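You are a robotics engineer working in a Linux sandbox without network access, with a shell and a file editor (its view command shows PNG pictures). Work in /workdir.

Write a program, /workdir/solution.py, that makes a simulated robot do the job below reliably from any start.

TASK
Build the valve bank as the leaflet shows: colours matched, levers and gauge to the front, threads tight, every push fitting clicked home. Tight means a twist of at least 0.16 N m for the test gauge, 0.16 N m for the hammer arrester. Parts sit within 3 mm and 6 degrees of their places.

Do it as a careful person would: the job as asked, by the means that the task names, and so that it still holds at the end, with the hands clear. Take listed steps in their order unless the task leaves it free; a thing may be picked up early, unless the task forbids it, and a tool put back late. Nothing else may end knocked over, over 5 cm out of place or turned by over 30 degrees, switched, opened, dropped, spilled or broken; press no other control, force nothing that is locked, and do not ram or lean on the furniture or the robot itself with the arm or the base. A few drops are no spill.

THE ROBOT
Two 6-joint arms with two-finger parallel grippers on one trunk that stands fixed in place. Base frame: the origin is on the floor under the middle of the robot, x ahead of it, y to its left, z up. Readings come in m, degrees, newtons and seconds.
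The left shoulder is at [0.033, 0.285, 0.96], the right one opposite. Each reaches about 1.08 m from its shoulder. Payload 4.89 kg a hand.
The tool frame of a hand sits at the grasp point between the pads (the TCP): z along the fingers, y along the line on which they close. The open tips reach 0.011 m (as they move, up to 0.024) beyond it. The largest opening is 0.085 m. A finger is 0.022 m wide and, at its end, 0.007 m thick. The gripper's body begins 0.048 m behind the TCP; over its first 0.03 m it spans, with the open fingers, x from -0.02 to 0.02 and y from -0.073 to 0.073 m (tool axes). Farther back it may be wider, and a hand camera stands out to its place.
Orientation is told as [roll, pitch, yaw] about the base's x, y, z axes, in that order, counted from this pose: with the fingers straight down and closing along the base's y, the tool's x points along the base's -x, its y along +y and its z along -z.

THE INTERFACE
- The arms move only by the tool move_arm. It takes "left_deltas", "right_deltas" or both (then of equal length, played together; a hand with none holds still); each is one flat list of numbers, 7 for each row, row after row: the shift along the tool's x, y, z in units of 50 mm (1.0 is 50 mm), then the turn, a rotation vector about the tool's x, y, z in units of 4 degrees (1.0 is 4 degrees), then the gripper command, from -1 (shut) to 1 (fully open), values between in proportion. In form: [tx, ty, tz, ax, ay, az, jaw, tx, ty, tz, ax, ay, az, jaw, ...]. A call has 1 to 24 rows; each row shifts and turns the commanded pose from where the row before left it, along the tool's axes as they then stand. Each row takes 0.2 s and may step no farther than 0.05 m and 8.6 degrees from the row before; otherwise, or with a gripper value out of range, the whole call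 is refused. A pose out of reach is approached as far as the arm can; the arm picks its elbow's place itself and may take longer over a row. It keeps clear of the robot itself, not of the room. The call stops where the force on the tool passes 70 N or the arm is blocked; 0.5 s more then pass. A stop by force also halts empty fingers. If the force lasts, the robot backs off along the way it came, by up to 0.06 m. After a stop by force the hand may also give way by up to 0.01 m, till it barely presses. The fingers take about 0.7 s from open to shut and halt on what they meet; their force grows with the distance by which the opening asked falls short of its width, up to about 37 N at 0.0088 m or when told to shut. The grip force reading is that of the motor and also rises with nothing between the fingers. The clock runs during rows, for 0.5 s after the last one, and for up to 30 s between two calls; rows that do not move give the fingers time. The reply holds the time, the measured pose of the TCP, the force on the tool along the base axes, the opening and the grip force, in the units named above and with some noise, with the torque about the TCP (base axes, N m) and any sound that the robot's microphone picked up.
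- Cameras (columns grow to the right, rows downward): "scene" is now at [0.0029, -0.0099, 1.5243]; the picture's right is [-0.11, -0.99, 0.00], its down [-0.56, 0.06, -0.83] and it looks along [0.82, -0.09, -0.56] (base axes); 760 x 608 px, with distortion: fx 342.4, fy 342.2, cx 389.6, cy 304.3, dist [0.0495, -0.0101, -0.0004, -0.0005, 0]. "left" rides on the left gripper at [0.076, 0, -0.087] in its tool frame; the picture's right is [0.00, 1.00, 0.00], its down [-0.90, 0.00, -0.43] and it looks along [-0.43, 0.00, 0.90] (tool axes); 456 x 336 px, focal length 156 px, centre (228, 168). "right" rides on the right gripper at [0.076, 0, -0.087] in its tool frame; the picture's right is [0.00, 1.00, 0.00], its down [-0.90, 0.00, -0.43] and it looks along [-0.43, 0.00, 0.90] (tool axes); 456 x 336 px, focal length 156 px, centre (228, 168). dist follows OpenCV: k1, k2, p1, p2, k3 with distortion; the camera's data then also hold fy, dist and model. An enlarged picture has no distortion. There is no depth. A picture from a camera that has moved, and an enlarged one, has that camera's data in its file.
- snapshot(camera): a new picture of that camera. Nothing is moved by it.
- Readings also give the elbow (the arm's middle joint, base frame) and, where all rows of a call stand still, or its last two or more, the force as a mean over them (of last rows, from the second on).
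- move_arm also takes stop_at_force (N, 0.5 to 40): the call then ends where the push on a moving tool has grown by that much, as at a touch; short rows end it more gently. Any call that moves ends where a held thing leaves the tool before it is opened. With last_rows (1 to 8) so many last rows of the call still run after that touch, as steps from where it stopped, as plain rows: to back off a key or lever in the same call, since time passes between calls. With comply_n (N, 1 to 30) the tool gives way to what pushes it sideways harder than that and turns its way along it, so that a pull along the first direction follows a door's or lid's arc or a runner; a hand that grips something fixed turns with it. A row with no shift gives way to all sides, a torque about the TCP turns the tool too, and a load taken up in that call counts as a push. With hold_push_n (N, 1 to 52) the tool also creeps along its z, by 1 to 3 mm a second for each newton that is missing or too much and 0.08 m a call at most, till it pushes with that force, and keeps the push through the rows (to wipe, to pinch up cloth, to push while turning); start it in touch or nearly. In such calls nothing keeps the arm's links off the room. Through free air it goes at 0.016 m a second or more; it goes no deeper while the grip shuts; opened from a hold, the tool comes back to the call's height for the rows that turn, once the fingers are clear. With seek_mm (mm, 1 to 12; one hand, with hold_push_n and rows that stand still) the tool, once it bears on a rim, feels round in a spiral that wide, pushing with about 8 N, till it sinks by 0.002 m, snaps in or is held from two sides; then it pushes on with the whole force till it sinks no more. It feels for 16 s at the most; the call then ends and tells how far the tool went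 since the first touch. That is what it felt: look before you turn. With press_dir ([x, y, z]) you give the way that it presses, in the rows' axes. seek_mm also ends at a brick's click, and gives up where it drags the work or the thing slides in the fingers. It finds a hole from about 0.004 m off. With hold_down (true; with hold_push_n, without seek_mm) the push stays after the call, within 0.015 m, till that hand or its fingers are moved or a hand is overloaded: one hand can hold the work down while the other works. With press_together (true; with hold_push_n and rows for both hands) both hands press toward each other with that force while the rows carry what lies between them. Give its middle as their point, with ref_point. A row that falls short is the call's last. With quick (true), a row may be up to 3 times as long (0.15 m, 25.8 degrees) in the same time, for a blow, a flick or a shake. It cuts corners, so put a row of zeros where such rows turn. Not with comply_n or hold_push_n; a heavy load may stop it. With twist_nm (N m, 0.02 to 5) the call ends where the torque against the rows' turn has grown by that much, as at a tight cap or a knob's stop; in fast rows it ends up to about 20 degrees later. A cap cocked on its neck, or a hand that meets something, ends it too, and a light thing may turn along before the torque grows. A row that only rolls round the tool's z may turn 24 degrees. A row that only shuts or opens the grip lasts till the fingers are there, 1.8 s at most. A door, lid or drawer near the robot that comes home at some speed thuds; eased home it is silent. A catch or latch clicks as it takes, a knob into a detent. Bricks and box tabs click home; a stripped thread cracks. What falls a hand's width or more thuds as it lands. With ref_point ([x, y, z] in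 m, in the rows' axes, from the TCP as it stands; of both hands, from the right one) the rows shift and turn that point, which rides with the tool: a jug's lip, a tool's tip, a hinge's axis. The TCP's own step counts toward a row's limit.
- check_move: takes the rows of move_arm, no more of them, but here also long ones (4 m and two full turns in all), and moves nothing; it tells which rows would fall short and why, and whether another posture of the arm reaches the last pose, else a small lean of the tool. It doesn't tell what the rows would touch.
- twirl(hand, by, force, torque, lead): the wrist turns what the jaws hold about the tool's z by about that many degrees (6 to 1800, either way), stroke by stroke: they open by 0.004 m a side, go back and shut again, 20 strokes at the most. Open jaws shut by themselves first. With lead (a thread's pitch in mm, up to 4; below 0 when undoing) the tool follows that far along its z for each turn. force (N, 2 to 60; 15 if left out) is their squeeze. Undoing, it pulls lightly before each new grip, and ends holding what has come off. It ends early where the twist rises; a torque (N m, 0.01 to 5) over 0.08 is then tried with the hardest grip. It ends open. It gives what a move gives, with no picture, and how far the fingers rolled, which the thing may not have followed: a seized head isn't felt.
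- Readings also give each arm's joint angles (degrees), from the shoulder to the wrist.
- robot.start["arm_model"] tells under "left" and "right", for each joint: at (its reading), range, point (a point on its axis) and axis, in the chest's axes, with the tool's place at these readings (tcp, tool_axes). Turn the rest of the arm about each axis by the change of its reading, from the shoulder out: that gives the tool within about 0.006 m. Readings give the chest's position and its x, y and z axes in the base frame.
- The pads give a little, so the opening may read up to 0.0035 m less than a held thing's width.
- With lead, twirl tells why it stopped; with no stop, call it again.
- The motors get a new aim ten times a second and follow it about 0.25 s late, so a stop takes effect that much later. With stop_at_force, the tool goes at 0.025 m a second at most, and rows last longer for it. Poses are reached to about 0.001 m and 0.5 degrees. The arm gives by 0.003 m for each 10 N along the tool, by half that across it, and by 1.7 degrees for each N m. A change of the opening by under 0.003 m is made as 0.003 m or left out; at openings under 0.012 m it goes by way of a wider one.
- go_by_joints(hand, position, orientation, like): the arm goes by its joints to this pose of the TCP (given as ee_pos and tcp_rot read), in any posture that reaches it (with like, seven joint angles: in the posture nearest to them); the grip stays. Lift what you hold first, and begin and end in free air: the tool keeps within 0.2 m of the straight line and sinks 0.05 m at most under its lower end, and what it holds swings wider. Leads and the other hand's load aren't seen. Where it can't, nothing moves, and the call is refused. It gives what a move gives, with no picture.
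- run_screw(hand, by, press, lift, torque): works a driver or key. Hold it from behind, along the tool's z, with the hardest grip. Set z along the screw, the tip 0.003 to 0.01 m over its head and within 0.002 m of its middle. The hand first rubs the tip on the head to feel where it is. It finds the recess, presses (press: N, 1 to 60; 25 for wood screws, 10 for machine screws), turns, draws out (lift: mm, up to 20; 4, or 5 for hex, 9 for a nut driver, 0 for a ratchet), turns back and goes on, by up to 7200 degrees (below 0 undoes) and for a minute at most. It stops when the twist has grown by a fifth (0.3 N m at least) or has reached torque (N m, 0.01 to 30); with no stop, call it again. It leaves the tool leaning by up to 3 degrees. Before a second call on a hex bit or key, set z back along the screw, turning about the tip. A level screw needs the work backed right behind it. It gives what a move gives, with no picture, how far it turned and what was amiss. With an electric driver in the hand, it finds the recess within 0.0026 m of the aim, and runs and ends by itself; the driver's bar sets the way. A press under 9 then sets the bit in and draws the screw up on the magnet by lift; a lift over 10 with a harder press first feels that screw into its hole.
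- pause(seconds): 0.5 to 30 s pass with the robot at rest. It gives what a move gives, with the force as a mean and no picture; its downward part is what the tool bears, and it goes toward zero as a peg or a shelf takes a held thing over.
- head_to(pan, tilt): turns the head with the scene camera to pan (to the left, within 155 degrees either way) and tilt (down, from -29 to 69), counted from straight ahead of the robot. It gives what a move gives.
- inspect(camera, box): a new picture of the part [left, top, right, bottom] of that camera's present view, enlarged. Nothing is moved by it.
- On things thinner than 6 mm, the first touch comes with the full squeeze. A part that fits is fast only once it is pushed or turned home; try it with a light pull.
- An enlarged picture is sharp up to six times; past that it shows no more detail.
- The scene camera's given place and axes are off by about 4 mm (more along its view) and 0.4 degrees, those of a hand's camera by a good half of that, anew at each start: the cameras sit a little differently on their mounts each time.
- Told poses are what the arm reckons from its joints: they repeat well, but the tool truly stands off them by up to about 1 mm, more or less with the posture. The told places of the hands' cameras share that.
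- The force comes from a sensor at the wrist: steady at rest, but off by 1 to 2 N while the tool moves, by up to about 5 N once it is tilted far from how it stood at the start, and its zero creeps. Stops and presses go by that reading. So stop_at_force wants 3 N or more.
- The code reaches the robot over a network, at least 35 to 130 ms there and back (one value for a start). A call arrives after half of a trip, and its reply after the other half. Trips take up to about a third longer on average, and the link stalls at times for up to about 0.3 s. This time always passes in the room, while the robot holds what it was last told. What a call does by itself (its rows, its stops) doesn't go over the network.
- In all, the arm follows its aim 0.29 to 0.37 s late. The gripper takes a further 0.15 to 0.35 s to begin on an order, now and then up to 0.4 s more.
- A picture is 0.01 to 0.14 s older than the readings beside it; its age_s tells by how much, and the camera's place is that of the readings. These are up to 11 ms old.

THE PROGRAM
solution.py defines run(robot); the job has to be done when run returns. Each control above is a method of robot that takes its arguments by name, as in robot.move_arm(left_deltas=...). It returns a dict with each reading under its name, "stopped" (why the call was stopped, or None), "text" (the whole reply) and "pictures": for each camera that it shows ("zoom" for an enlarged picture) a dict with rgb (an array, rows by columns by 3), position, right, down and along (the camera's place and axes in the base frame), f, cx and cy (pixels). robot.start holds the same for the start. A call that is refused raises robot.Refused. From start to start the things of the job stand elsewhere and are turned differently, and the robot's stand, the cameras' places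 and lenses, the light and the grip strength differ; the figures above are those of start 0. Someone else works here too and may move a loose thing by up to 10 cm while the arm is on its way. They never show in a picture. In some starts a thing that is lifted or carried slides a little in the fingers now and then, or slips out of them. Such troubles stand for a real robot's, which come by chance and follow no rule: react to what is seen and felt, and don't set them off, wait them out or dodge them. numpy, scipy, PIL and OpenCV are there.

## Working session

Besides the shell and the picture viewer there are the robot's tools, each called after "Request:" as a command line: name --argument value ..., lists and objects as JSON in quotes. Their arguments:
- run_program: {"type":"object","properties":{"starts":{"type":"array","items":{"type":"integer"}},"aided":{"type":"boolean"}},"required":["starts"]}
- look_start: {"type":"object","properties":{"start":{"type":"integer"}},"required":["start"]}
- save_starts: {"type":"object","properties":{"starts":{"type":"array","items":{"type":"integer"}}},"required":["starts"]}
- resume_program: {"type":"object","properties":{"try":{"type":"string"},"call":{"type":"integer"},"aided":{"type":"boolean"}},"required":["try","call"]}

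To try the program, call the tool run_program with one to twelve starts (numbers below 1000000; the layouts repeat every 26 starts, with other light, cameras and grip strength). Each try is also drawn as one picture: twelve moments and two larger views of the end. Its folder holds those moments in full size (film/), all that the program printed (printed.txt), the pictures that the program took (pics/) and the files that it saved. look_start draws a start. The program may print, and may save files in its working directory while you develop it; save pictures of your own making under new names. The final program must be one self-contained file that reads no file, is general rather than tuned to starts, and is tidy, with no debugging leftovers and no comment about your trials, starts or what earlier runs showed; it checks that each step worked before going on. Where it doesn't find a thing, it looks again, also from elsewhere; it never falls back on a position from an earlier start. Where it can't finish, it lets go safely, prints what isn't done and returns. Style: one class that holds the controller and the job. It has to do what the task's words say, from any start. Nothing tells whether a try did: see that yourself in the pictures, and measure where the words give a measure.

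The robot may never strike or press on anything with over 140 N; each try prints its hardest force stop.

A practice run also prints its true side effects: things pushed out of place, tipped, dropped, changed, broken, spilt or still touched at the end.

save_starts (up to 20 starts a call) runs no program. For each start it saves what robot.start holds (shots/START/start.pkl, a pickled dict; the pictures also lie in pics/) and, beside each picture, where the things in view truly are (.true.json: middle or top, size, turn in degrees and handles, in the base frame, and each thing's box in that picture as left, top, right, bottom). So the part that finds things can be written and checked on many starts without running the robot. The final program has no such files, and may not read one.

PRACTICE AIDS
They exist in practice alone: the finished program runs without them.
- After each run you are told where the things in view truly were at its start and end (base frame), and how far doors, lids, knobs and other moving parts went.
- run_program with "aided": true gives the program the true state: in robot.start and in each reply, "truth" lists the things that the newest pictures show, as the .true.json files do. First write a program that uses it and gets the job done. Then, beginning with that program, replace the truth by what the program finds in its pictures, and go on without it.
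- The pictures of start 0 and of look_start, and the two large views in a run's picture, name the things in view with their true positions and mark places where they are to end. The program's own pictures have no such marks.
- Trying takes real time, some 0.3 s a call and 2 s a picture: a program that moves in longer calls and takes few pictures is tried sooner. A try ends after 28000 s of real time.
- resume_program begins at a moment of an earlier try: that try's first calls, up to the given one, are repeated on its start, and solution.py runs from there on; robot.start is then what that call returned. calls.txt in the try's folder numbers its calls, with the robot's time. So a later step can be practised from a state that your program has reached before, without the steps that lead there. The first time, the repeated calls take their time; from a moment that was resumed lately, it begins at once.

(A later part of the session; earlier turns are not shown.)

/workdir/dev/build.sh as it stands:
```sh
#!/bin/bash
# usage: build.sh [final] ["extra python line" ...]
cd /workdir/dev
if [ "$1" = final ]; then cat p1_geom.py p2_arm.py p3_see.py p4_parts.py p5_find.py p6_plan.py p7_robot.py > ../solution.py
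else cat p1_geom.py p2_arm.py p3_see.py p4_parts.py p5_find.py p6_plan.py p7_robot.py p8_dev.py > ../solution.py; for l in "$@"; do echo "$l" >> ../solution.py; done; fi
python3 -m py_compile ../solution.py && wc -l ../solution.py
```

Request:
resume_program --try "020_start0" --call 47

```text
start 0: the program ran to its end; ended at 166 s after 57 calls; force stops 0; side effects: mf gauge is still touched; picture: runs/021_start0/film.png
truly, at the start (base frame, m): collet cover middle [0.951, -0.226, 0.747], turned 158.0 degrees; collet cover middle [0.825, -0.53, 0.747], turned -129.0 degrees; collet cover middle [0.72, -0.158, 0.747], turned -2.0 degrees; collet cover middle [0.962, -0.3, 0.747], turned 127.0 degrees; red handled valve middle [0.799, 0.338, 0.766], turned 131.0 degrees; red line tube middle [0.758, 0.422, 0.791], turned -92.0 degrees; end stop middle [0.755, -0.288, 0.753], turned -24.0 degrees; blue handled valve middle [0.68, 0.324, 0.782], turned -92.0 degrees; blue line tube middle [0.898, 0.418, 0.791], turned -92.0 degrees; end stop middle [0.657, -0.342, 0.753], turned -104.0 degrees; green handled valve middle [0.89, 0.318, 0.782], turned -92.0 degrees; green line tube middle [0.688, 0.424, 0.791], turned -92.0 degrees; end stop middle [0.703, -0.077, 0.753], turned 7.0 degrees; yellow handled valve middle [0.75, 0.322, 0.782], turned -92.0 degrees; yellow line tube middle [0.828, 0.42, 0.791], turned -92.0 degrees; end stop middle [0.751, -0.219, 0.753], turned -35.0 degrees
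truly, at the end (base frame, m): collet cover middle [0.951, -0.226, 0.747], turned 158.0 degrees; collet cover middle [0.825, -0.53, 0.747], turned -129.0 degrees; collet cover middle [0.72, -0.158, 0.747], turned -2.0 degrees; collet cover middle [0.962, -0.3, 0.747], turned 127.0 degrees; red handled valve middle [0.799, 0.338, 0.766], turned 131.0 degrees; red line tube middle [0.758, 0.422, 0.791], turned -92.0 degrees; end stop middle [0.755, -0.288, 0.753], turned -24.0 degrees; blue handled valve middle [0.68, 0.324, 0.782], turned -92.0 degrees; blue line tube middle [0.898, 0.418, 0.791], turned -92.0 degrees; end stop middle [0.657, -0.342, 0.753], turned -104.0 degrees; green handled valve middle [0.89, 0.318, 0.782], turned -92.0 degrees; green line tube middle [0.688, 0.424, 0.791], turned -92.0 degrees; end stop middle [0.703, -0.077, 0.753], turned 7.0 degrees; yellow handled valve middle [0.75, 0.322, 0.782], turned -92.0 degrees; yellow line tube middle [0.828, 0.42, 0.791], turned -92.0 degrees; end stop middle [0.751, -0.219, 0.753], turned -35.0 degrees
err [-0.49  0.    0.09] [0. 0. 0.]
[0, 0, 0, 0, 0, 0] 1 cmd [-0.3  1.7  0. ] meas [-0.79  1.7  -0.01] err [-0.49  0.   -0.01] [0. 0. 0.]
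[0, -2, 0, 0, 0, 0] 1 cmd [-0.3 -0.3  0. ] meas [-1.  -0.6  0.2] err [-0.7 -0.3  0.2] [0. 0. 0.]
[0, 0, 0, 0, 0, 0] 1 cmd [-0.3 -0.3  0. ] meas [-0.9 -0.5  0.2] err [-0.6 -0.2  0.2] [0. 0. 0.]
[0, 0, 0.3, 0, 0, 0] 1 cmd [-0.3 -0.3  0.3] meas [-0.9 -0.5  0.2] err [-0.6 -0.2 -0.1] [0. 0. 0.]
[0, 0, 0.3, 0, 0, 0] 1 cmd [-0.3 -0.3  0.6] meas [-0.9 -0.5  0.2] err [-0.6 -0.2 -0.4] [0. 0. 0.]
[0, 0, 0.3, 0, 0, 0] 1 cmd [-0.3 -0.3  0.9] meas [-0.9 -0.5  0.4] err [-0.6 -0.2 -0.5] [0. 0. 0.]
[0, 0, 0.3, 0, 0, 0] 1 cmd [-0.3 -0.3  1.2] meas [-0.8 -0.3  0.7] err [-0.5  0.  -0.5] [0. 0. 0.]
[0, 0, 0, 0, 0, 0] 1 cmd [-0.3 -0.3  1.2] meas [-0.8 -0.3  0.7] err [-0.5  0.  -0.5] [0. 0. 0.]
[0, 0, -0.3, 0, 0, 0] 1 cmd [-0.3 -0.3  0.9] meas [-0.8 -0.3  0.7] err [-0.5  0.  -0.2] [0. 0. 0.]
[0, 0, -0.3, 0, 0, 0] 1 cmd [-0.3 -0.3  0.6] meas [-0.8 -0.3  0.7] err [-0.5  0.   0.1] [0. 0. 0.]
[0, 0, -0.3, 0, 0, 0] 1 cmd [-0.3 -0.3  0.3] meas [-1.  -0.7  0.1] err [-0.7 -0.4 -0.2] [0. 0. 0.]
[0, 0, -0.3, 0, 0, 0] 1 cmd [-0.3 -0.3  0. ] meas [-1.  -0.7  0.2] err [-0.7 -0.4  0.2] [0. 0. 0.]
[0, 0, -0.3, 0, 0, 0] 1 cmd [-0.3 -0.3 -0.3] meas [-1.  -0.7  0.2] err [-0.7 -0.4  0.5] [0. 0. 0.]
[0, 0, 1, 0, 0, 0] 1 cmd [-0.3 -0.3  0.7] meas [-1.  -0.7  0.2] err [-0.7 -0.4 -0.5] [0. 0. 0.]
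[0, 0, -1, 0, 0, 0] 1 cmd [-0.3 -0.3 -0.3] meas [-1.  -0.7  0.2] err [-0.7 -0.4  0.5] [0. 0. 0.]
[0, 0, 2, 0, 0, 0] 1 cmd [-0.3 -0.3  1.7] meas [-1.01 -0.59  1.4 ] err [-0.71 -0.29 -0.3 ] [0. 0. 0.]
[0, 0, 0, 0, 0, 0] 1 cmd [-0.3 -0.3  1.7] meas [-1.01 -0.59  1.3 ] err [-0.71 -0.29 -0.4 ] [0. 0. 0.]
[0, 0, -2, 0, 0, 0] 1 cmd [-0.3 -0.3 -0.3] meas [-1.  -0.5 -0.4] err [-0.7 -0.2 -0.1] [0. 0. 0.]
[0, 0, 0, 0, 0, 0] 1 cmd [-0.3 -0.3 -0.3] meas [-1.  -0.4 -0.4] err [-0.7 -0.1 -0.1] [0. 0. 0.]
[0, 0, 30, 0, 0, 0] 1 cmd [-0.3 -0.3 29.7] meas [-1.05 -0.35 29.3 ] err [-0.75 -0.05 -0.4 ] [0. 0. 0.]
[0, 0, 0, 0, 0, 0] 1 cmd [-0.3 -0.3 29.7] meas [-1.15 -0.45 29.1 ] err [-0.85 -0.15 -0.6 ] [0. 0. 0.]
[0, 0, 0, 0, 0, 0] 1 cmd [-0.3 -0.3 29.7] meas [-1.15 -0.45 29.1 ] err [-0.85 -0.15 -0.6 ] [0. 0. 0.]
[0, 0, -30, 0, 0, 0] 1 cmd [-0.3 -0.3 -0.3] meas [-0.7 -0.4 -0.2] err [-0.4 -0.1  0.1] [0. 0. 0.]
[0, 0, 0, 0, 0, 0] 1 cmd [-0.3 -0.3 -0.3] meas [-0.7 -0.4 -0.1] err [-0.4 -0.1  0.2] [0. 0. 0.]
[0, 0, 0, 0, 0, 0] 1 cmd [-0.3 -0.3 -0.3] meas [-0.7 -0.4 -0.2] err [-0.4 -0.1  0.1] [0. 0. 0.]
```

```bash
cd /workdir/runs && head -30 021_start0/printed.txt | cut -c1-150; sed -n 50,62p 020_start0/calls.txt
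```

```text
[0.3, 0, 0, 0, 0, 0] 1 cmd [0.3 0.  0. ] meas [0. 0. 0.] err [-0.3  0.   0. ] [0. 0. 0.]
[0.3, 0, 0, 0, 0, 0] 1 cmd [0.6 0.  0. ] meas [0. 0. 0.] err [-0.6  0.   0. ] [0. 0. 0.]
[0.3, 0, 0, 0, 0, 0] 1 cmd [0.9 0.  0. ] meas [0. 0. 0.] err [-0.9  0.   0. ] [0. 0. 0.]
[0.3, 0, 0, 0, 0, 0] 1 cmd [1.2 0.  0. ] meas [ 1.   -0.1   0.31] err [-0.2  -0.1   0.31] [0. 0. 0.]
[0, 0, 0, 0, 0, 0] 1 cmd [1.2 0.  0. ] meas [ 0.9 -0.1  0.3] err [-0.3 -0.1  0.3] [0. 0. 0.]
[-0.3, 0, 0, 0, 0, 0] 1 cmd [0.9 0.  0. ] meas [ 0.9 -0.1  0.3] err [-0.  -0.1  0.3] [0. 0. 0.]
[-0.3, 0, 0, 0, 0, 0] 1 cmd [0.6 0.  0. ] meas [ 0.  -0.1 -0.5] err [-0.6 -0.1 -0.5] [0. 0. 0.]
[-0.3, 0, 0, 0, 0, 0] 1 cmd [0.3 0.  0. ] meas [ 0.  -0.1 -0.5] err [-0.3 -0.1 -0.5] [0. 0. 0.]
[-0.3, 0, 0, 0, 0, 0] 1 cmd [0. 0. 0.] meas [ 0.  -0.1 -0.5] err [ 0.  -0.1 -0.5] [0. 0. 0.]
[-0.3, 0, 0, 0, 0, 0] 1 cmd [-0.3  0.   0. ] meas [ 0.  -0.1 -0.5] err [ 0.3 -0.1 -0.5] [0. 0. 0.]
[1, 0, 0, 0, 0, 0] 1 cmd [0.7 0.  0. ] meas [ 0.  -0.1 -0.5] err [-0.7 -0.1 -0.5] [0. 0. 0.]
[-1, 0, 0, 0, 0, 0] 1 cmd [-0.3  0.   0. ] meas [ 0.  -0.1 -0.5] err [ 0.3 -0.1 -0.5] [0. 0. 0.]
[2, 0, 0, 0, 0, 0] 1 cmd [1.7 0.  0. ] meas [ 0.9 -0.1 -0.1] err [-0.8 -0.1 -0.1] [0. 0. 0.]
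[0, 0, 0, 0, 0, 0] 1 cmd [1.7 0.  0. ] meas [ 0.9 -0.1 -0.1] err [-0.8 -0.1 -0.1] [0. 0. 0.]
[-2, 0, 0, 0, 0, 0] 1 cmd [-0.3  0.   0. ] meas [-0.1 -0.1 -0. ] err [ 0.2 -0.1 -0. ] [0. 0. 0.]
[0, 0, 0, 0, 0, 0] 1 cmd [-0.3  0.   0. ] meas [-0.1 -0.1 -0. ] err [ 0.2 -0.1 -0. ] [0. 0. 0.]
[0, 0.3, 0, 0, 0, 0] 1 cmd [-0.3  0.3  0. ] meas [-0.1 -0.1 -0. ] err [ 0.2 -0.4 -0. ] [0. 0. 0.]
[0, 0.3, 0, 0, 0, 0] 1 cmd [-0.3  0.6  0. ] meas [-0.7  0.5 -0.3] err [-0.4 -0.1 -0.3] [0. 0. 0.]
[0, 0.3, 0, 0, 0, 0] 1 cmd [-0.3  0.9  0. ] meas [-0.7  0.6 -0.2] err [-0.4 -0.3 -0.2] [0. 0. 0.]
[0, 0.3, 0, 0, 0, 0] 1 cmd [-0.3  1.2  0. ] meas [-0.7  0.6 -0.2] err [-0.4 -0.6 -0.2] [0. 0. 0.]
[0, 0, 0, 0, 0, 0] 1 cmd [-0.3  1.2  0. ] meas [-0.7  0.6 -0.2] err [-0.4 -0.6 -0.2] [0. 0. 0.]
[0, -0.3, 0, 0, 0, 0] 1 cmd [-0.3  0.9  0. ] meas [-0.7  0.6 -0.2] err [-0.4 -0.3 -0.2] [0. 0. 0.]
[0, -0.3, 0, 0, 0, 0] 1 cmd [-0.3  0.6  0. ] meas [-0.7  0.6 -0.2] err [-0.4  0.  -0.2] [0. 0. 0.]
[0, -0.3, 0, 0, 0, 0] 1 cmd [-0.3  0.3  0. ] meas [-0.7  0.5 -0.2] err [-0.4  0.2 -0.2] [0. 0. 0.]
[0, -0.3, 0, 0, 0, 0] 1 cmd [-0.3  0.   0. ] meas [-0.7  0.5 -0.2] err [-0.4  0.5 -0.2] [0. 0. 0.]
[0, -0.3, 0, 0, 0, 0] 1 cmd [-0.3 -0.3  0. ] meas [-0.9 -0.5  0.1] err [-0.6 -0.2  0.1] [0. 0. 0.]
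[0, 1, 0, 0, 0, 0] 1 cmd [-0.3  0.7  0. ] meas [-0.9   0.7  -0.21] err [-0.6   0.   -0.21] [0. 0. 0.]
[0, -1, 0, 0, 0, 0] 1 cmd [-0.3 -0.3  0. ] meas [-1.  -0.4 -0.1] err [-0.7 -0.1 -0.1] [0. 0. 0.]
[0, 2, 0, 0, 0, 0] 1 cmd [-0.3  1.7  0. ] meas [-0.79  1.7   0.09] err [-0.49  0.    0.09] [0. 0. 0.]
[0, 0, 0, 0, 0, 0] 1 cmd [-0.3  1.7  0. ] meas [-0.79  1.7  -0.01] err [-0.49  0.   -0.01] [0. 0. 0.]
50 107.4 s move_arm
51 107.5 s inspect
52 107.6 s inspect
53 110.1 s move_arm
54 110.2 s inspect
55 110.3 s inspect
56 112.0 s move_arm
57 113.1 s move_arm
58 114.3 s move_arm
59 115.5 s move_arm
60 116.7 s move_arm
61 117.9 s move_arm
62 120.1 s move_arm
```

```bash
cd /workdir/dev && ./build.sh 'RESUME="/workdir/runs/020_start0/st/0047.pkl"' 'def EXPERIMENT(B):
    h="left"; out=open("exp.txt","w")
    B.travel(h, frame((0.80,0.15,0.93),DOWN)@turn(Z,-90))
    def raw(rows,**k):
        B.call("move_arm",left_deltas=[float(x) for r in rows for x in [*np.array(r[:3])/50,*np.array(r[3:])/4,-1]],**k)
    O=[0]*6
    raw([O]*5); P0=B.pose(h); C=np.eye(4)
    def step(d,still=1):
        nonlocal C
        raw([d]+[O]*still); C=C@nudge([*np.array(d[:3])*MM,*np.radians(d[3:])])
        M=inverse(P0)@B.pose(h)
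        print(d,still,"err",(M[:3,3]-C[:3,3])/MM,rotation_between(C,M),"meas rot",rotation_between(np.eye(4),M),file=out)
    for ax in (3,4):
        for a in (0.3,0.3,0.3,0,0,-0.3,-0.3,-0.3,-0.3,-0.3,0,2,0,0,-2,0,0):
            d=[0]*6; d[ax]=a; step(d)
    rng=np.random.default_rng(0)
    def rows(poses): return [[*(inverse(a)@b)[:3,3]/MM,*rotation_between(a,b)] for a,b in zip(poses,poses[1:])]
    aim=P0@C
    def go(path):
        nonlocal aim
        raw(rows([aim]+path)); aim=path[-1]
    for k in range(8):
        G=P0@nudge([*rng.normal(size=3)*0.02,*rng.normal(size=3)*0.1])
        far=shift(*rng.normal(size=2)*0.003,0.03)@G@nudge([0,0,0,*rng.normal(size=3)*0.01])
        go(line(aim,far)+[far]); print("far ",err(far,B.pose(h)),file=out)
        go(line(aim,G,0.015)+[G]); print("  V1",err(G,B.pose(h)),file=out)
        go([G,G]); print("  st",err(G,B.pose(h)),file=out)
        K=G.copy()
        for i in range(3):
            K=frame(G[:3,3]-B.pose(h)[:3,3])@K
            go([shift(0.002,0.003,0.004)@K]*2+[K,K]); print("  V3",err(G,B.pose(h)),file=out)
        E=shift(z=-0.01)@K; go(line(aim,E,0.004)); print("  dn",err(shift(z=-0.01)@G,B.pose(h)),file=out)
'
```

```text
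1984 ../solution.py
```

Request:
resume_program --try "020_start0" --call 47

```text
start 0: the program ran to its end; ended at 224 s after 93 calls; force stops 0; side effects: mf gauge is still touched; picture: runs/022_start0/film.png
truly, at the start (base frame, m): collet cover middle [0.951, -0.226, 0.747], turned 158.0 degrees; collet cover middle [0.825, -0.53, 0.747], turned -129.0 degrees; collet cover middle [0.72, -0.158, 0.747], turned -2.0 degrees; collet cover middle [0.962, -0.3, 0.747], turned 127.0 degrees; red handled valve middle [0.799, 0.338, 0.766], turned 131.0 degrees; red line tube middle [0.758, 0.422, 0.791], turned -92.0 degrees; end stop middle [0.755, -0.288, 0.753], turned -24.0 degrees; blue handled valve middle [0.68, 0.324, 0.782], turned -92.0 degrees; blue line tube middle [0.898, 0.418, 0.791], turned -92.0 degrees; end stop middle [0.657, -0.342, 0.753], turned -104.0 degrees; green handled valve middle [0.89, 0.318, 0.782], turned -92.0 degrees; green line tube middle [0.688, 0.424, 0.791], turned -92.0 degrees; end stop middle [0.703, -0.077, 0.753], turned 7.0 degrees; yellow handled valve middle [0.75, 0.322, 0.782], turned -92.0 degrees; yellow line tube middle [0.828, 0.42, 0.791], turned -92.0 degrees; end stop middle [0.751, -0.219, 0.753], turned -35.0 degrees
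truly, at the end (base frame, m): collet cover middle [0.951, -0.226, 0.747], turned 158.0 degrees; collet cover middle [0.72, -0.158, 0.747], turned -2.0 degrees; collet cover middle [0.962, -0.3, 0.747], turned 127.0 degrees; red handled valve middle [0.799, 0.338, 0.766], turned 131.0 degrees; end stop middle [0.755, -0.288, 0.753], turned -24.0 degrees; blue handled valve middle [0.68, 0.324, 0.782], turned -92.0 degrees; blue line tube middle [0.898, 0.418, 0.791], turned -92.0 degrees; end stop middle [0.657, -0.342, 0.753], turned -104.0 degrees; green handled valve middle [0.89, 0.318, 0.782], turned -92.0 degrees; green line tube middle [0.688, 0.424, 0.791], turned -92.0 degrees; end stop middle [0.703, -0.077, 0.753], turned 7.0 degrees; yellow handled valve middle [0.75, 0.322, 0.782], turned -92.0 degrees; end stop middle [0.751, -0.219, 0.753], turned -35.0 degrees; test gauge middle [0.799, 0.134, 0.844], turned 92.0 degrees; hammer arrester middle [0.888, -0.124, 0.753], turned -37.0 degrees; fittings board middle [0.792, 0.371, 0.754], turned -92.0 degrees
```

```bash
cd /workdir/runs && sed 's/  */ /g' 022_start0/exp.txt | cut -c1-150
```

```text
[0, 0, 0, 0.3, 0, 0] 1 err [0. 0. 0.] [-0.3 0. -0. ] meas rot [0. 0. 0.]
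[0, 0, 0, 0.3, 0, 0] 1 err [-0.1 0.3 -0.1] [-0.1 0. 0. ] meas rot [0.5 0. 0. ]
[0, 0, 0, 0.3, 0, 0] 1 err [-0.1 0.3 0.1] [0.1 0. 0. ] meas rot [ 1. -0. 0.]
[0, 0, 0, 0, 0, 0] 1 err [-0.1 0.3 0.1] [0.1 0. 0. ] meas rot [ 1. -0. 0.]
[0, 0, 0, 0, 0, 0] 1 err [-0.1 0.3 0.1] [0.1 0. 0. ] meas rot [ 1. -0. 0.]
[0, 0, 0, -0.3, 0, 0] 1 err [-0.1 0.3 -0.2] [-0.1 0. 0. ] meas rot [0.5 0. 0. ]
[0, 0, 0, -0.3, 0, 0] 1 err [-0.1 0.3 -0.2] [0.2 0. 0. ] meas rot [0.5 0. 0. ]
[0, 0, 0, -0.3, 0, 0] 1 err [-0.1 0.1 0.1] [ 0. 0.1 -0. ] meas rot [-0. 0.1 -0. ]
[0, 0, 0, -0.3, 0, 0] 1 err [-0.1 0.2 -0.4] [-0.2 0.1 0. ] meas rot [-0.5 0.1 0. ]
[0, 0, 0, -0.3, 0, 0] 1 err [-0.1 0.1 -0.2] [0.1 0.1 0. ] meas rot [-0.5 0.1 0. ]
[0, 0, 0, 0, 0, 0] 1 err [-0.1 0.1 -0.2] [0.1 0.1 0. ] meas rot [-0.5 0.1 0. ]
[0, 0, 0, 2, 0, 0] 1 err [-0.3 0.4 -0.5] [ 0.1 0.1 -0. ] meas rot [ 1.5 0.1 -0. ]
[0, 0, 0, 0, 0, 0] 1 err [-0.3 0.4 -0.3] [ 0.1 0.1 -0. ] meas rot [ 1.5 0.1 -0. ]
[0, 0, 0, 0, 0, 0] 1 err [-0.3 0.4 -0.3] [ 0.1 0.1 -0. ] meas rot [ 1.5 0.1 -0. ]
[0, 0, 0, -2, 0, 0] 1 err [-0.4 0.1 -0. ] [0.1 0.1 0. ] meas rot [-0.5 0.1 0. ]
[0, 0, 0, 0, 0, 0] 1 err [-0.4 0. -0.1] [0.1 0.1 0. ] meas rot [-0.5 0.1 0. ]
[0, 0, 0, 0, 0, 0] 1 err [-0.4 0. -0. ] [0.1 0.1 0. ] meas rot [-0.5 0.1 0. ]
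[0, 0, 0, 0, 0.3, 0] 1 err [-0.4 0. -0. ] [ 0.1 -0.2 0. ] meas rot [-0.5 0.1 0. ]
[0, 0, 0, 0, 0.3, 0] 1 err [-0.6 -0.3 0.2] [ 0.1 -0. 0.01] meas rot [-0.5 0.6 0. ]
[0, 0, 0, 0, 0.3, 0] 1 err [-0.6 -0.3 0.2] [ 0.1 -0.3 0.01] meas rot [-0.5 0.6 0. ]
[0, 0, 0, 0, 0, 0] 1 err [-0.6 -0.2 0.2] [ 0.1 -0.3 0.01] meas rot [-0.5 0.6 0. ]
[0, 0, 0, 0, 0, 0] 1 err [-0.6 -0.2 0.2] [ 0.1 -0.3 0.01] meas rot [-0.5 0.6 0. ]
[0, 0, 0, 0, -0.3, 0] 1 err [-0.6 -0.2 0.2] [ 0.1 -0. 0.01] meas rot [-0.5 0.6 0. ]
[0, 0, 0, 0, -0.3, 0] 1 err [-0.6 -0.2 0.2] [0.1 0.3 0. ] meas rot [-0.5 0.6 0. ]
[0, 0, 0, 0, -0.3, 0] 1 err [-0.5 -0.2 -0. ] [0.1 0.1 0. ] meas rot [-0.5 0.1 0. ]
[0, 0, 0, 0, -0.3, 0] 1 err [-0.4 -0.2 0.3] [ 0.1 -0.1 -0. ] meas rot [-0.5 -0.4 -0. ]
[0, 0, 0, 0, -0.3, 0] 1 err [-0.4 -0.2 0.3] [ 0.1 0.2 -0. ] meas rot [-0.5 -0.4 -0. ]
[0, 0, 0, 0, 0, 0] 1 err [-0.4 -0.2 0.3] [ 0.1 0.2 -0. ] meas rot [-0.5 -0.4 -0. ]
[0, 0, 0, 0, 2, 0] 1 err [ 0. -0.2 -0.7] [ 0.1 -0.1 0.01] meas rot [-0.5 1.3 0. ]
[0, 0, 0, 0, 0, 0] 1 err [-0.1 -0.2 -0.6] [ 0.1 -0.1 0.01] meas rot [-0.5 1.3 0. ]
[0, 0, 0, 0, 0, 0] 1 err [-0.1 -0.2 -0.6] [ 0.1 -0.1 0.01] meas rot [-0.5 1.3 0. ]
[0, 0, 0, 0, -2, 0] 1 err [-0.4 -0.3 -0. ] [-0. -0.2 -0.01] meas rot [-0.6 -0.8 -0. ]
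[0, 0, 0, 0, 0, 0] 1 err [-0.4 -0.3 -0.1] [ 0.1 -0.2 -0.01] meas rot [-0.5 -0.8 -0. ]
[0, 0, 0, 0, 0, 0] 1 err [-0.4 -0.3 -0.1] [ 0.1 -0.2 -0.01] meas rot [-0.5 -0.8 -0. ]
far d[-0.27 0.25 -0.11] r[0.2 0.27 0.21]
 V1 d[-0.26 0.59 0.39] r[0.32 0.04 0.05]
 st d[-0.26 0.59 0.39] r[0.32 0.14 0.06]
 V3 d[ 0.54 -0.11 -0.11] r[0.32 0.14 0.06]
 V3 d[-0.26 -0.11 0.09] r[0.32 0.04 0.05]
 V3 d[ 0.04 -0.11 -0.11] r[0.32 0.04 0.05]
 dn d[ 0.34 -0.21 0.09] r[0.32 0.04 0.05]
far d[0.46 0.83 0.24] r[0.04 0.29 0.05]
 V1 d[-0.09 0.97 0.64] r[ 0.13 -0.14 0.23]
 st d[-0.09 0.97 0.64] r[ 0.13 -0.14 0.23]
 V3 d[ 0.21 -0.23 0.14] r[ 0.13 -0.14 0.23]
 V3 d[ 0.11 -0.13 -0.26] r[ 0.13 -0.14 0.23]
 V3 d[ 0.21 -0.13 -0.06] r[ 0.13 -0.14 0.23]
 dn d[-0.79 -0.33 0.44] r[ 0.13 -0.14 0.23]
far d[-0.67 -0.09 0.15] r[ 0.07 -0.06 0.19]
 V1 d[0.35 0.67 0.95] r[0.16 0.22 0.3 ]
 st d[0.45 0.67 0.95] r[0.16 0.22 0.3 ]
 V3 d[-0.85 -0.43 0.15] r[0.16 0.22 0.3 ]
 V3 d[ 0.55 -0.13 -0.65] r[0.16 0.22 0.3 ]
 V3 d[-0.15 0.27 0.35] r[0.16 0.22 0.3 ]
 dn d[0.15 0.17 0.35] r[0.17 0.12 0.29]
far d[0.04 0.12 0.66] r[ 0.29 -0.01 -0.08]
 V1 d[0.72 0.44 0.36] r[-0.08 0.26 0.11]
 st d[0.82 0.44 0.56] r[-0.08 0.26 0.11]
 V3 d[-0.48 -0.06 -0.44] r[-0.08 0.26 0.01]
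 V3 d[-0.58 -0.26 0.46] r[-0.08 0.26 0.01]
 V3 d[0.52 0.24 0.06] r[-0.08 0.26 0.01]
 dn d[ 0.42 0.24 -0.04] r[-0.08 0.26 0.01]
far d[0.22 0.59 0.92] r[-0.11 0.04 0.35]
 V1 d[0.59 0.56 0.72] r[-0.1 0.25 0.46]
 st d[0.59 0.56 0.82] r[-0.1 0.25 0.46]
 V3 d[-0.61 0.36 0.02] r[-0.1 0.25 0.46]
 V3 d[ 0.69 -0.64 0.02] r[-0.1 0.25 0.46]
 V3 d[-0.31 0.66 -0.48] r[-0.1 0.25 0.46]
 dn d[-0.01 0.66 -0.28] r[-0.12 0.15 0.48]
far d[1.01 0.83 0.69] r[-0.16 0.1 -0.04]
 V1 d[0.4 0.75 0.49] r[ 0.18 -0.11 0.21]
 st d[0.5 0.85 0.69] r[ 0.18 -0.11 0.21]
 V3 d[ 0.1 -0.35 -0.11] r[ 0.18 -0.11 0.21]
 V3 d[ 0.3 -0.05 0.39] r[ 0.18 -0.11 0.21]
 V3 d[-0.7 -0.05 -0.51] r[ 0.18 -0.11 0.21]
 dn d[-0.5 -0.05 -0.31] r[ 0.18 -0.11 0.21]
far d[0.28 0.6 0.75] r[0.21 0.14 0.14]
 V1 d[0.6 1.04 0.45] r[ 0.11 -0.09 0.36]
 st d[0.7 0.94 0.55] r[ 0.11 -0.09 0.36]
 V3 d[ 0.1 -0.36 -0.15] r[ 0.11 -0.09 0.36]
 V3 d[-0.3 -0.26 0.15] r[ 0.11 -0.09 0.36]
 V3 d[0.2 0.24 0.65] r[ 0.11 -0.09 0.36]
 dn d[0.4 0.24 0.05] r[ 0.1 -0.19 0.36]
far d[ 0.55 -0.06 0.75] r[-0.09 0.16 0.25]
 V1 d[0.08 0.61 0.55] r[ 0.1 -0.06 -0.01]
 st d[0.08 0.51 0.65] r[ 0.1 -0.16 -0.02]
 V3 d[ 0.38 0.01 -0.25] r[ 0.1 -0.16 -0.02]
 V3 d[0.18 0.01 0.15] r[ 0.1 -0.16 -0.02]
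 V3 d[ 0.18 0.01 -0.35] r[ 0.1 -0.16 -0.02]
 dn d[-0.62 0.21 0.15] r[ 0.1 -0.16 -0.02]
```

```bash
cd /workdir/runs/020_start0 && grep -o "[a-z]*@\[[-0-9, ]*\]t[0-9]* tr[0-9.]*" log.txt | awk -F'tr' '{split($0,a,"@"); print a[1], $NF}' | sort | awk '{v[$1]=v[$1]" "$2} END{for(k in v) print k, v[k]}' | cut -c1-400; grep -n "found.*gauge@" log.txt | cut -c1-170 | head -12
```

```text
gauge  0.70 0.70 0.71 0.72 0.72 0.74 0.75 0.75 0.75 0.75 0.75 0.75 0.75 0.77 0.77 0.77 0.77 0.77 0.77 0.77 0.77 0.78 0.78 0.79 0.79 0.79 0.79 0.79 0.79 0.79 0.79 0.79 0.79 0.79 0.80 0.80 0.80 0.81 0.81 0.81 0.81 0.81 0.81 0.82 0.82 0.82 0.82 0.82 0.82 0.83 0.83 0.83 0.83 0.83 0.83 0.83 0.84 0.84 0.84 0.84 0.84 0.85 0.85 0.85 0.86 0.87 0.89 0.92 1.00 1.00
arrester  0.94 0.94 0.94 0.95 0.95 0.96 0.96 0.96 0.97 0.98 1.20 1.21 1.21 1.22 1.22 1.23 1.23 1.23 1.23 1.24 1.34
tube  0.89 0.94 0.99 1.00 1.00 1.00 1.00 1.01 1.09 1.10 1.11 1.11 1.12 1.12 1.31 1.31 1.36 1.41
valve  0.84 1.04 1.04 1.06 1.06 1.08 1.10 1.10 1.17 1.19 1.20 1.20 1.20 1.21 1.21 1.22 1.22 1.22 1.23 1.23 1.24 1.27 1.42 1.47 1.54
cover  1.30 1.35 1.35 1.36 1.36 1.36 1.36 1.37 1.37 1.37 1.38 1.39 1.39 1.39 1.39 1.39 1.40 1.40 1.40 1.41 1.42 1.43 1.43 1.44 1.44 1.44 1.44 1.45 1.45 1.47 1.51 1.52 1.53 1.56
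stop  0.99 1.02 1.03 1.05 1.05 1.06 1.07 1.07 1.08 1.08 1.08 1.09 1.09 1.09 1.10 1.10 1.10 1.10 1.10 1.10 1.10 1.11 1.11 1.11 1.11 1.11 1.12 1.12 1.12 1.12 1.12 1.12 1.13 1.13 1.14 1.15 1.15 1.15 1.16 1.16 1.17 1.18 1.18 1.18 1.19 1.19 1.21 1.21 1.23 1.23 1.25 1.34 1.37 1.38 1.44
1:[  17   22.2]  found (8s of 18) [cover@[720, -158, 747]t0 tr1.56, blue valve@[681, 325, 782]t0 tr1.54, cover@[824, -529, 747]t0 tr1.53, cover@[962, -300, 747]t0 tr1.52,
4:[  22   47.9]      found (2s of 1) [gauge@[840, -299, 759]t87 tr1.00]
91:[ 140  286.1]        found (9s of 6) [yellow valve@[750, 323, 782]t0 tr1.27, red valve@[799, 338, 766]t90 tr1.21, green tube@[688, 425, 791]t1 tr1.11, blue valve@[680,
93:[ 144  302.3]      found (1s of 1) [gauge@[585, 269, 762]t98 tr0.77]
95:[ 148  310.2]      found (1s of 1) [gauge@[578, 218, 761]t72 tr0.79]
97:[ 152  318.1]      found (1s of 1) [gauge@[573, 166, 766]t87 tr0.78]
101:[ 156  325.9]      found (1s of 1) [gauge@[563, 132, 778]t44 tr0.81]
103:[ 160  333.4]      found (1s of 1) [gauge@[570, 100, 759]t71 tr0.81]
105:[ 164  340.9]      found (1s of 1) [gauge@[584, 40, 759]t90 tr0.82]
107:[ 168  348.4]      found (1s of 1) [gauge@[584, -19, 766]t102 tr0.83]
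129:[ 217  485.0]        found (9s of 6) [yellow valve@[750, 323, 782]t0 tr1.20, red valve@[799, 338, 765]t90 tr1.22, green tube@[688, 425, 792]t1 tr1.09, blue valve@[680
131:[ 221  501.2]      found (1s of 1) [gauge@[590, 261, 758]t89 tr0.77]
```

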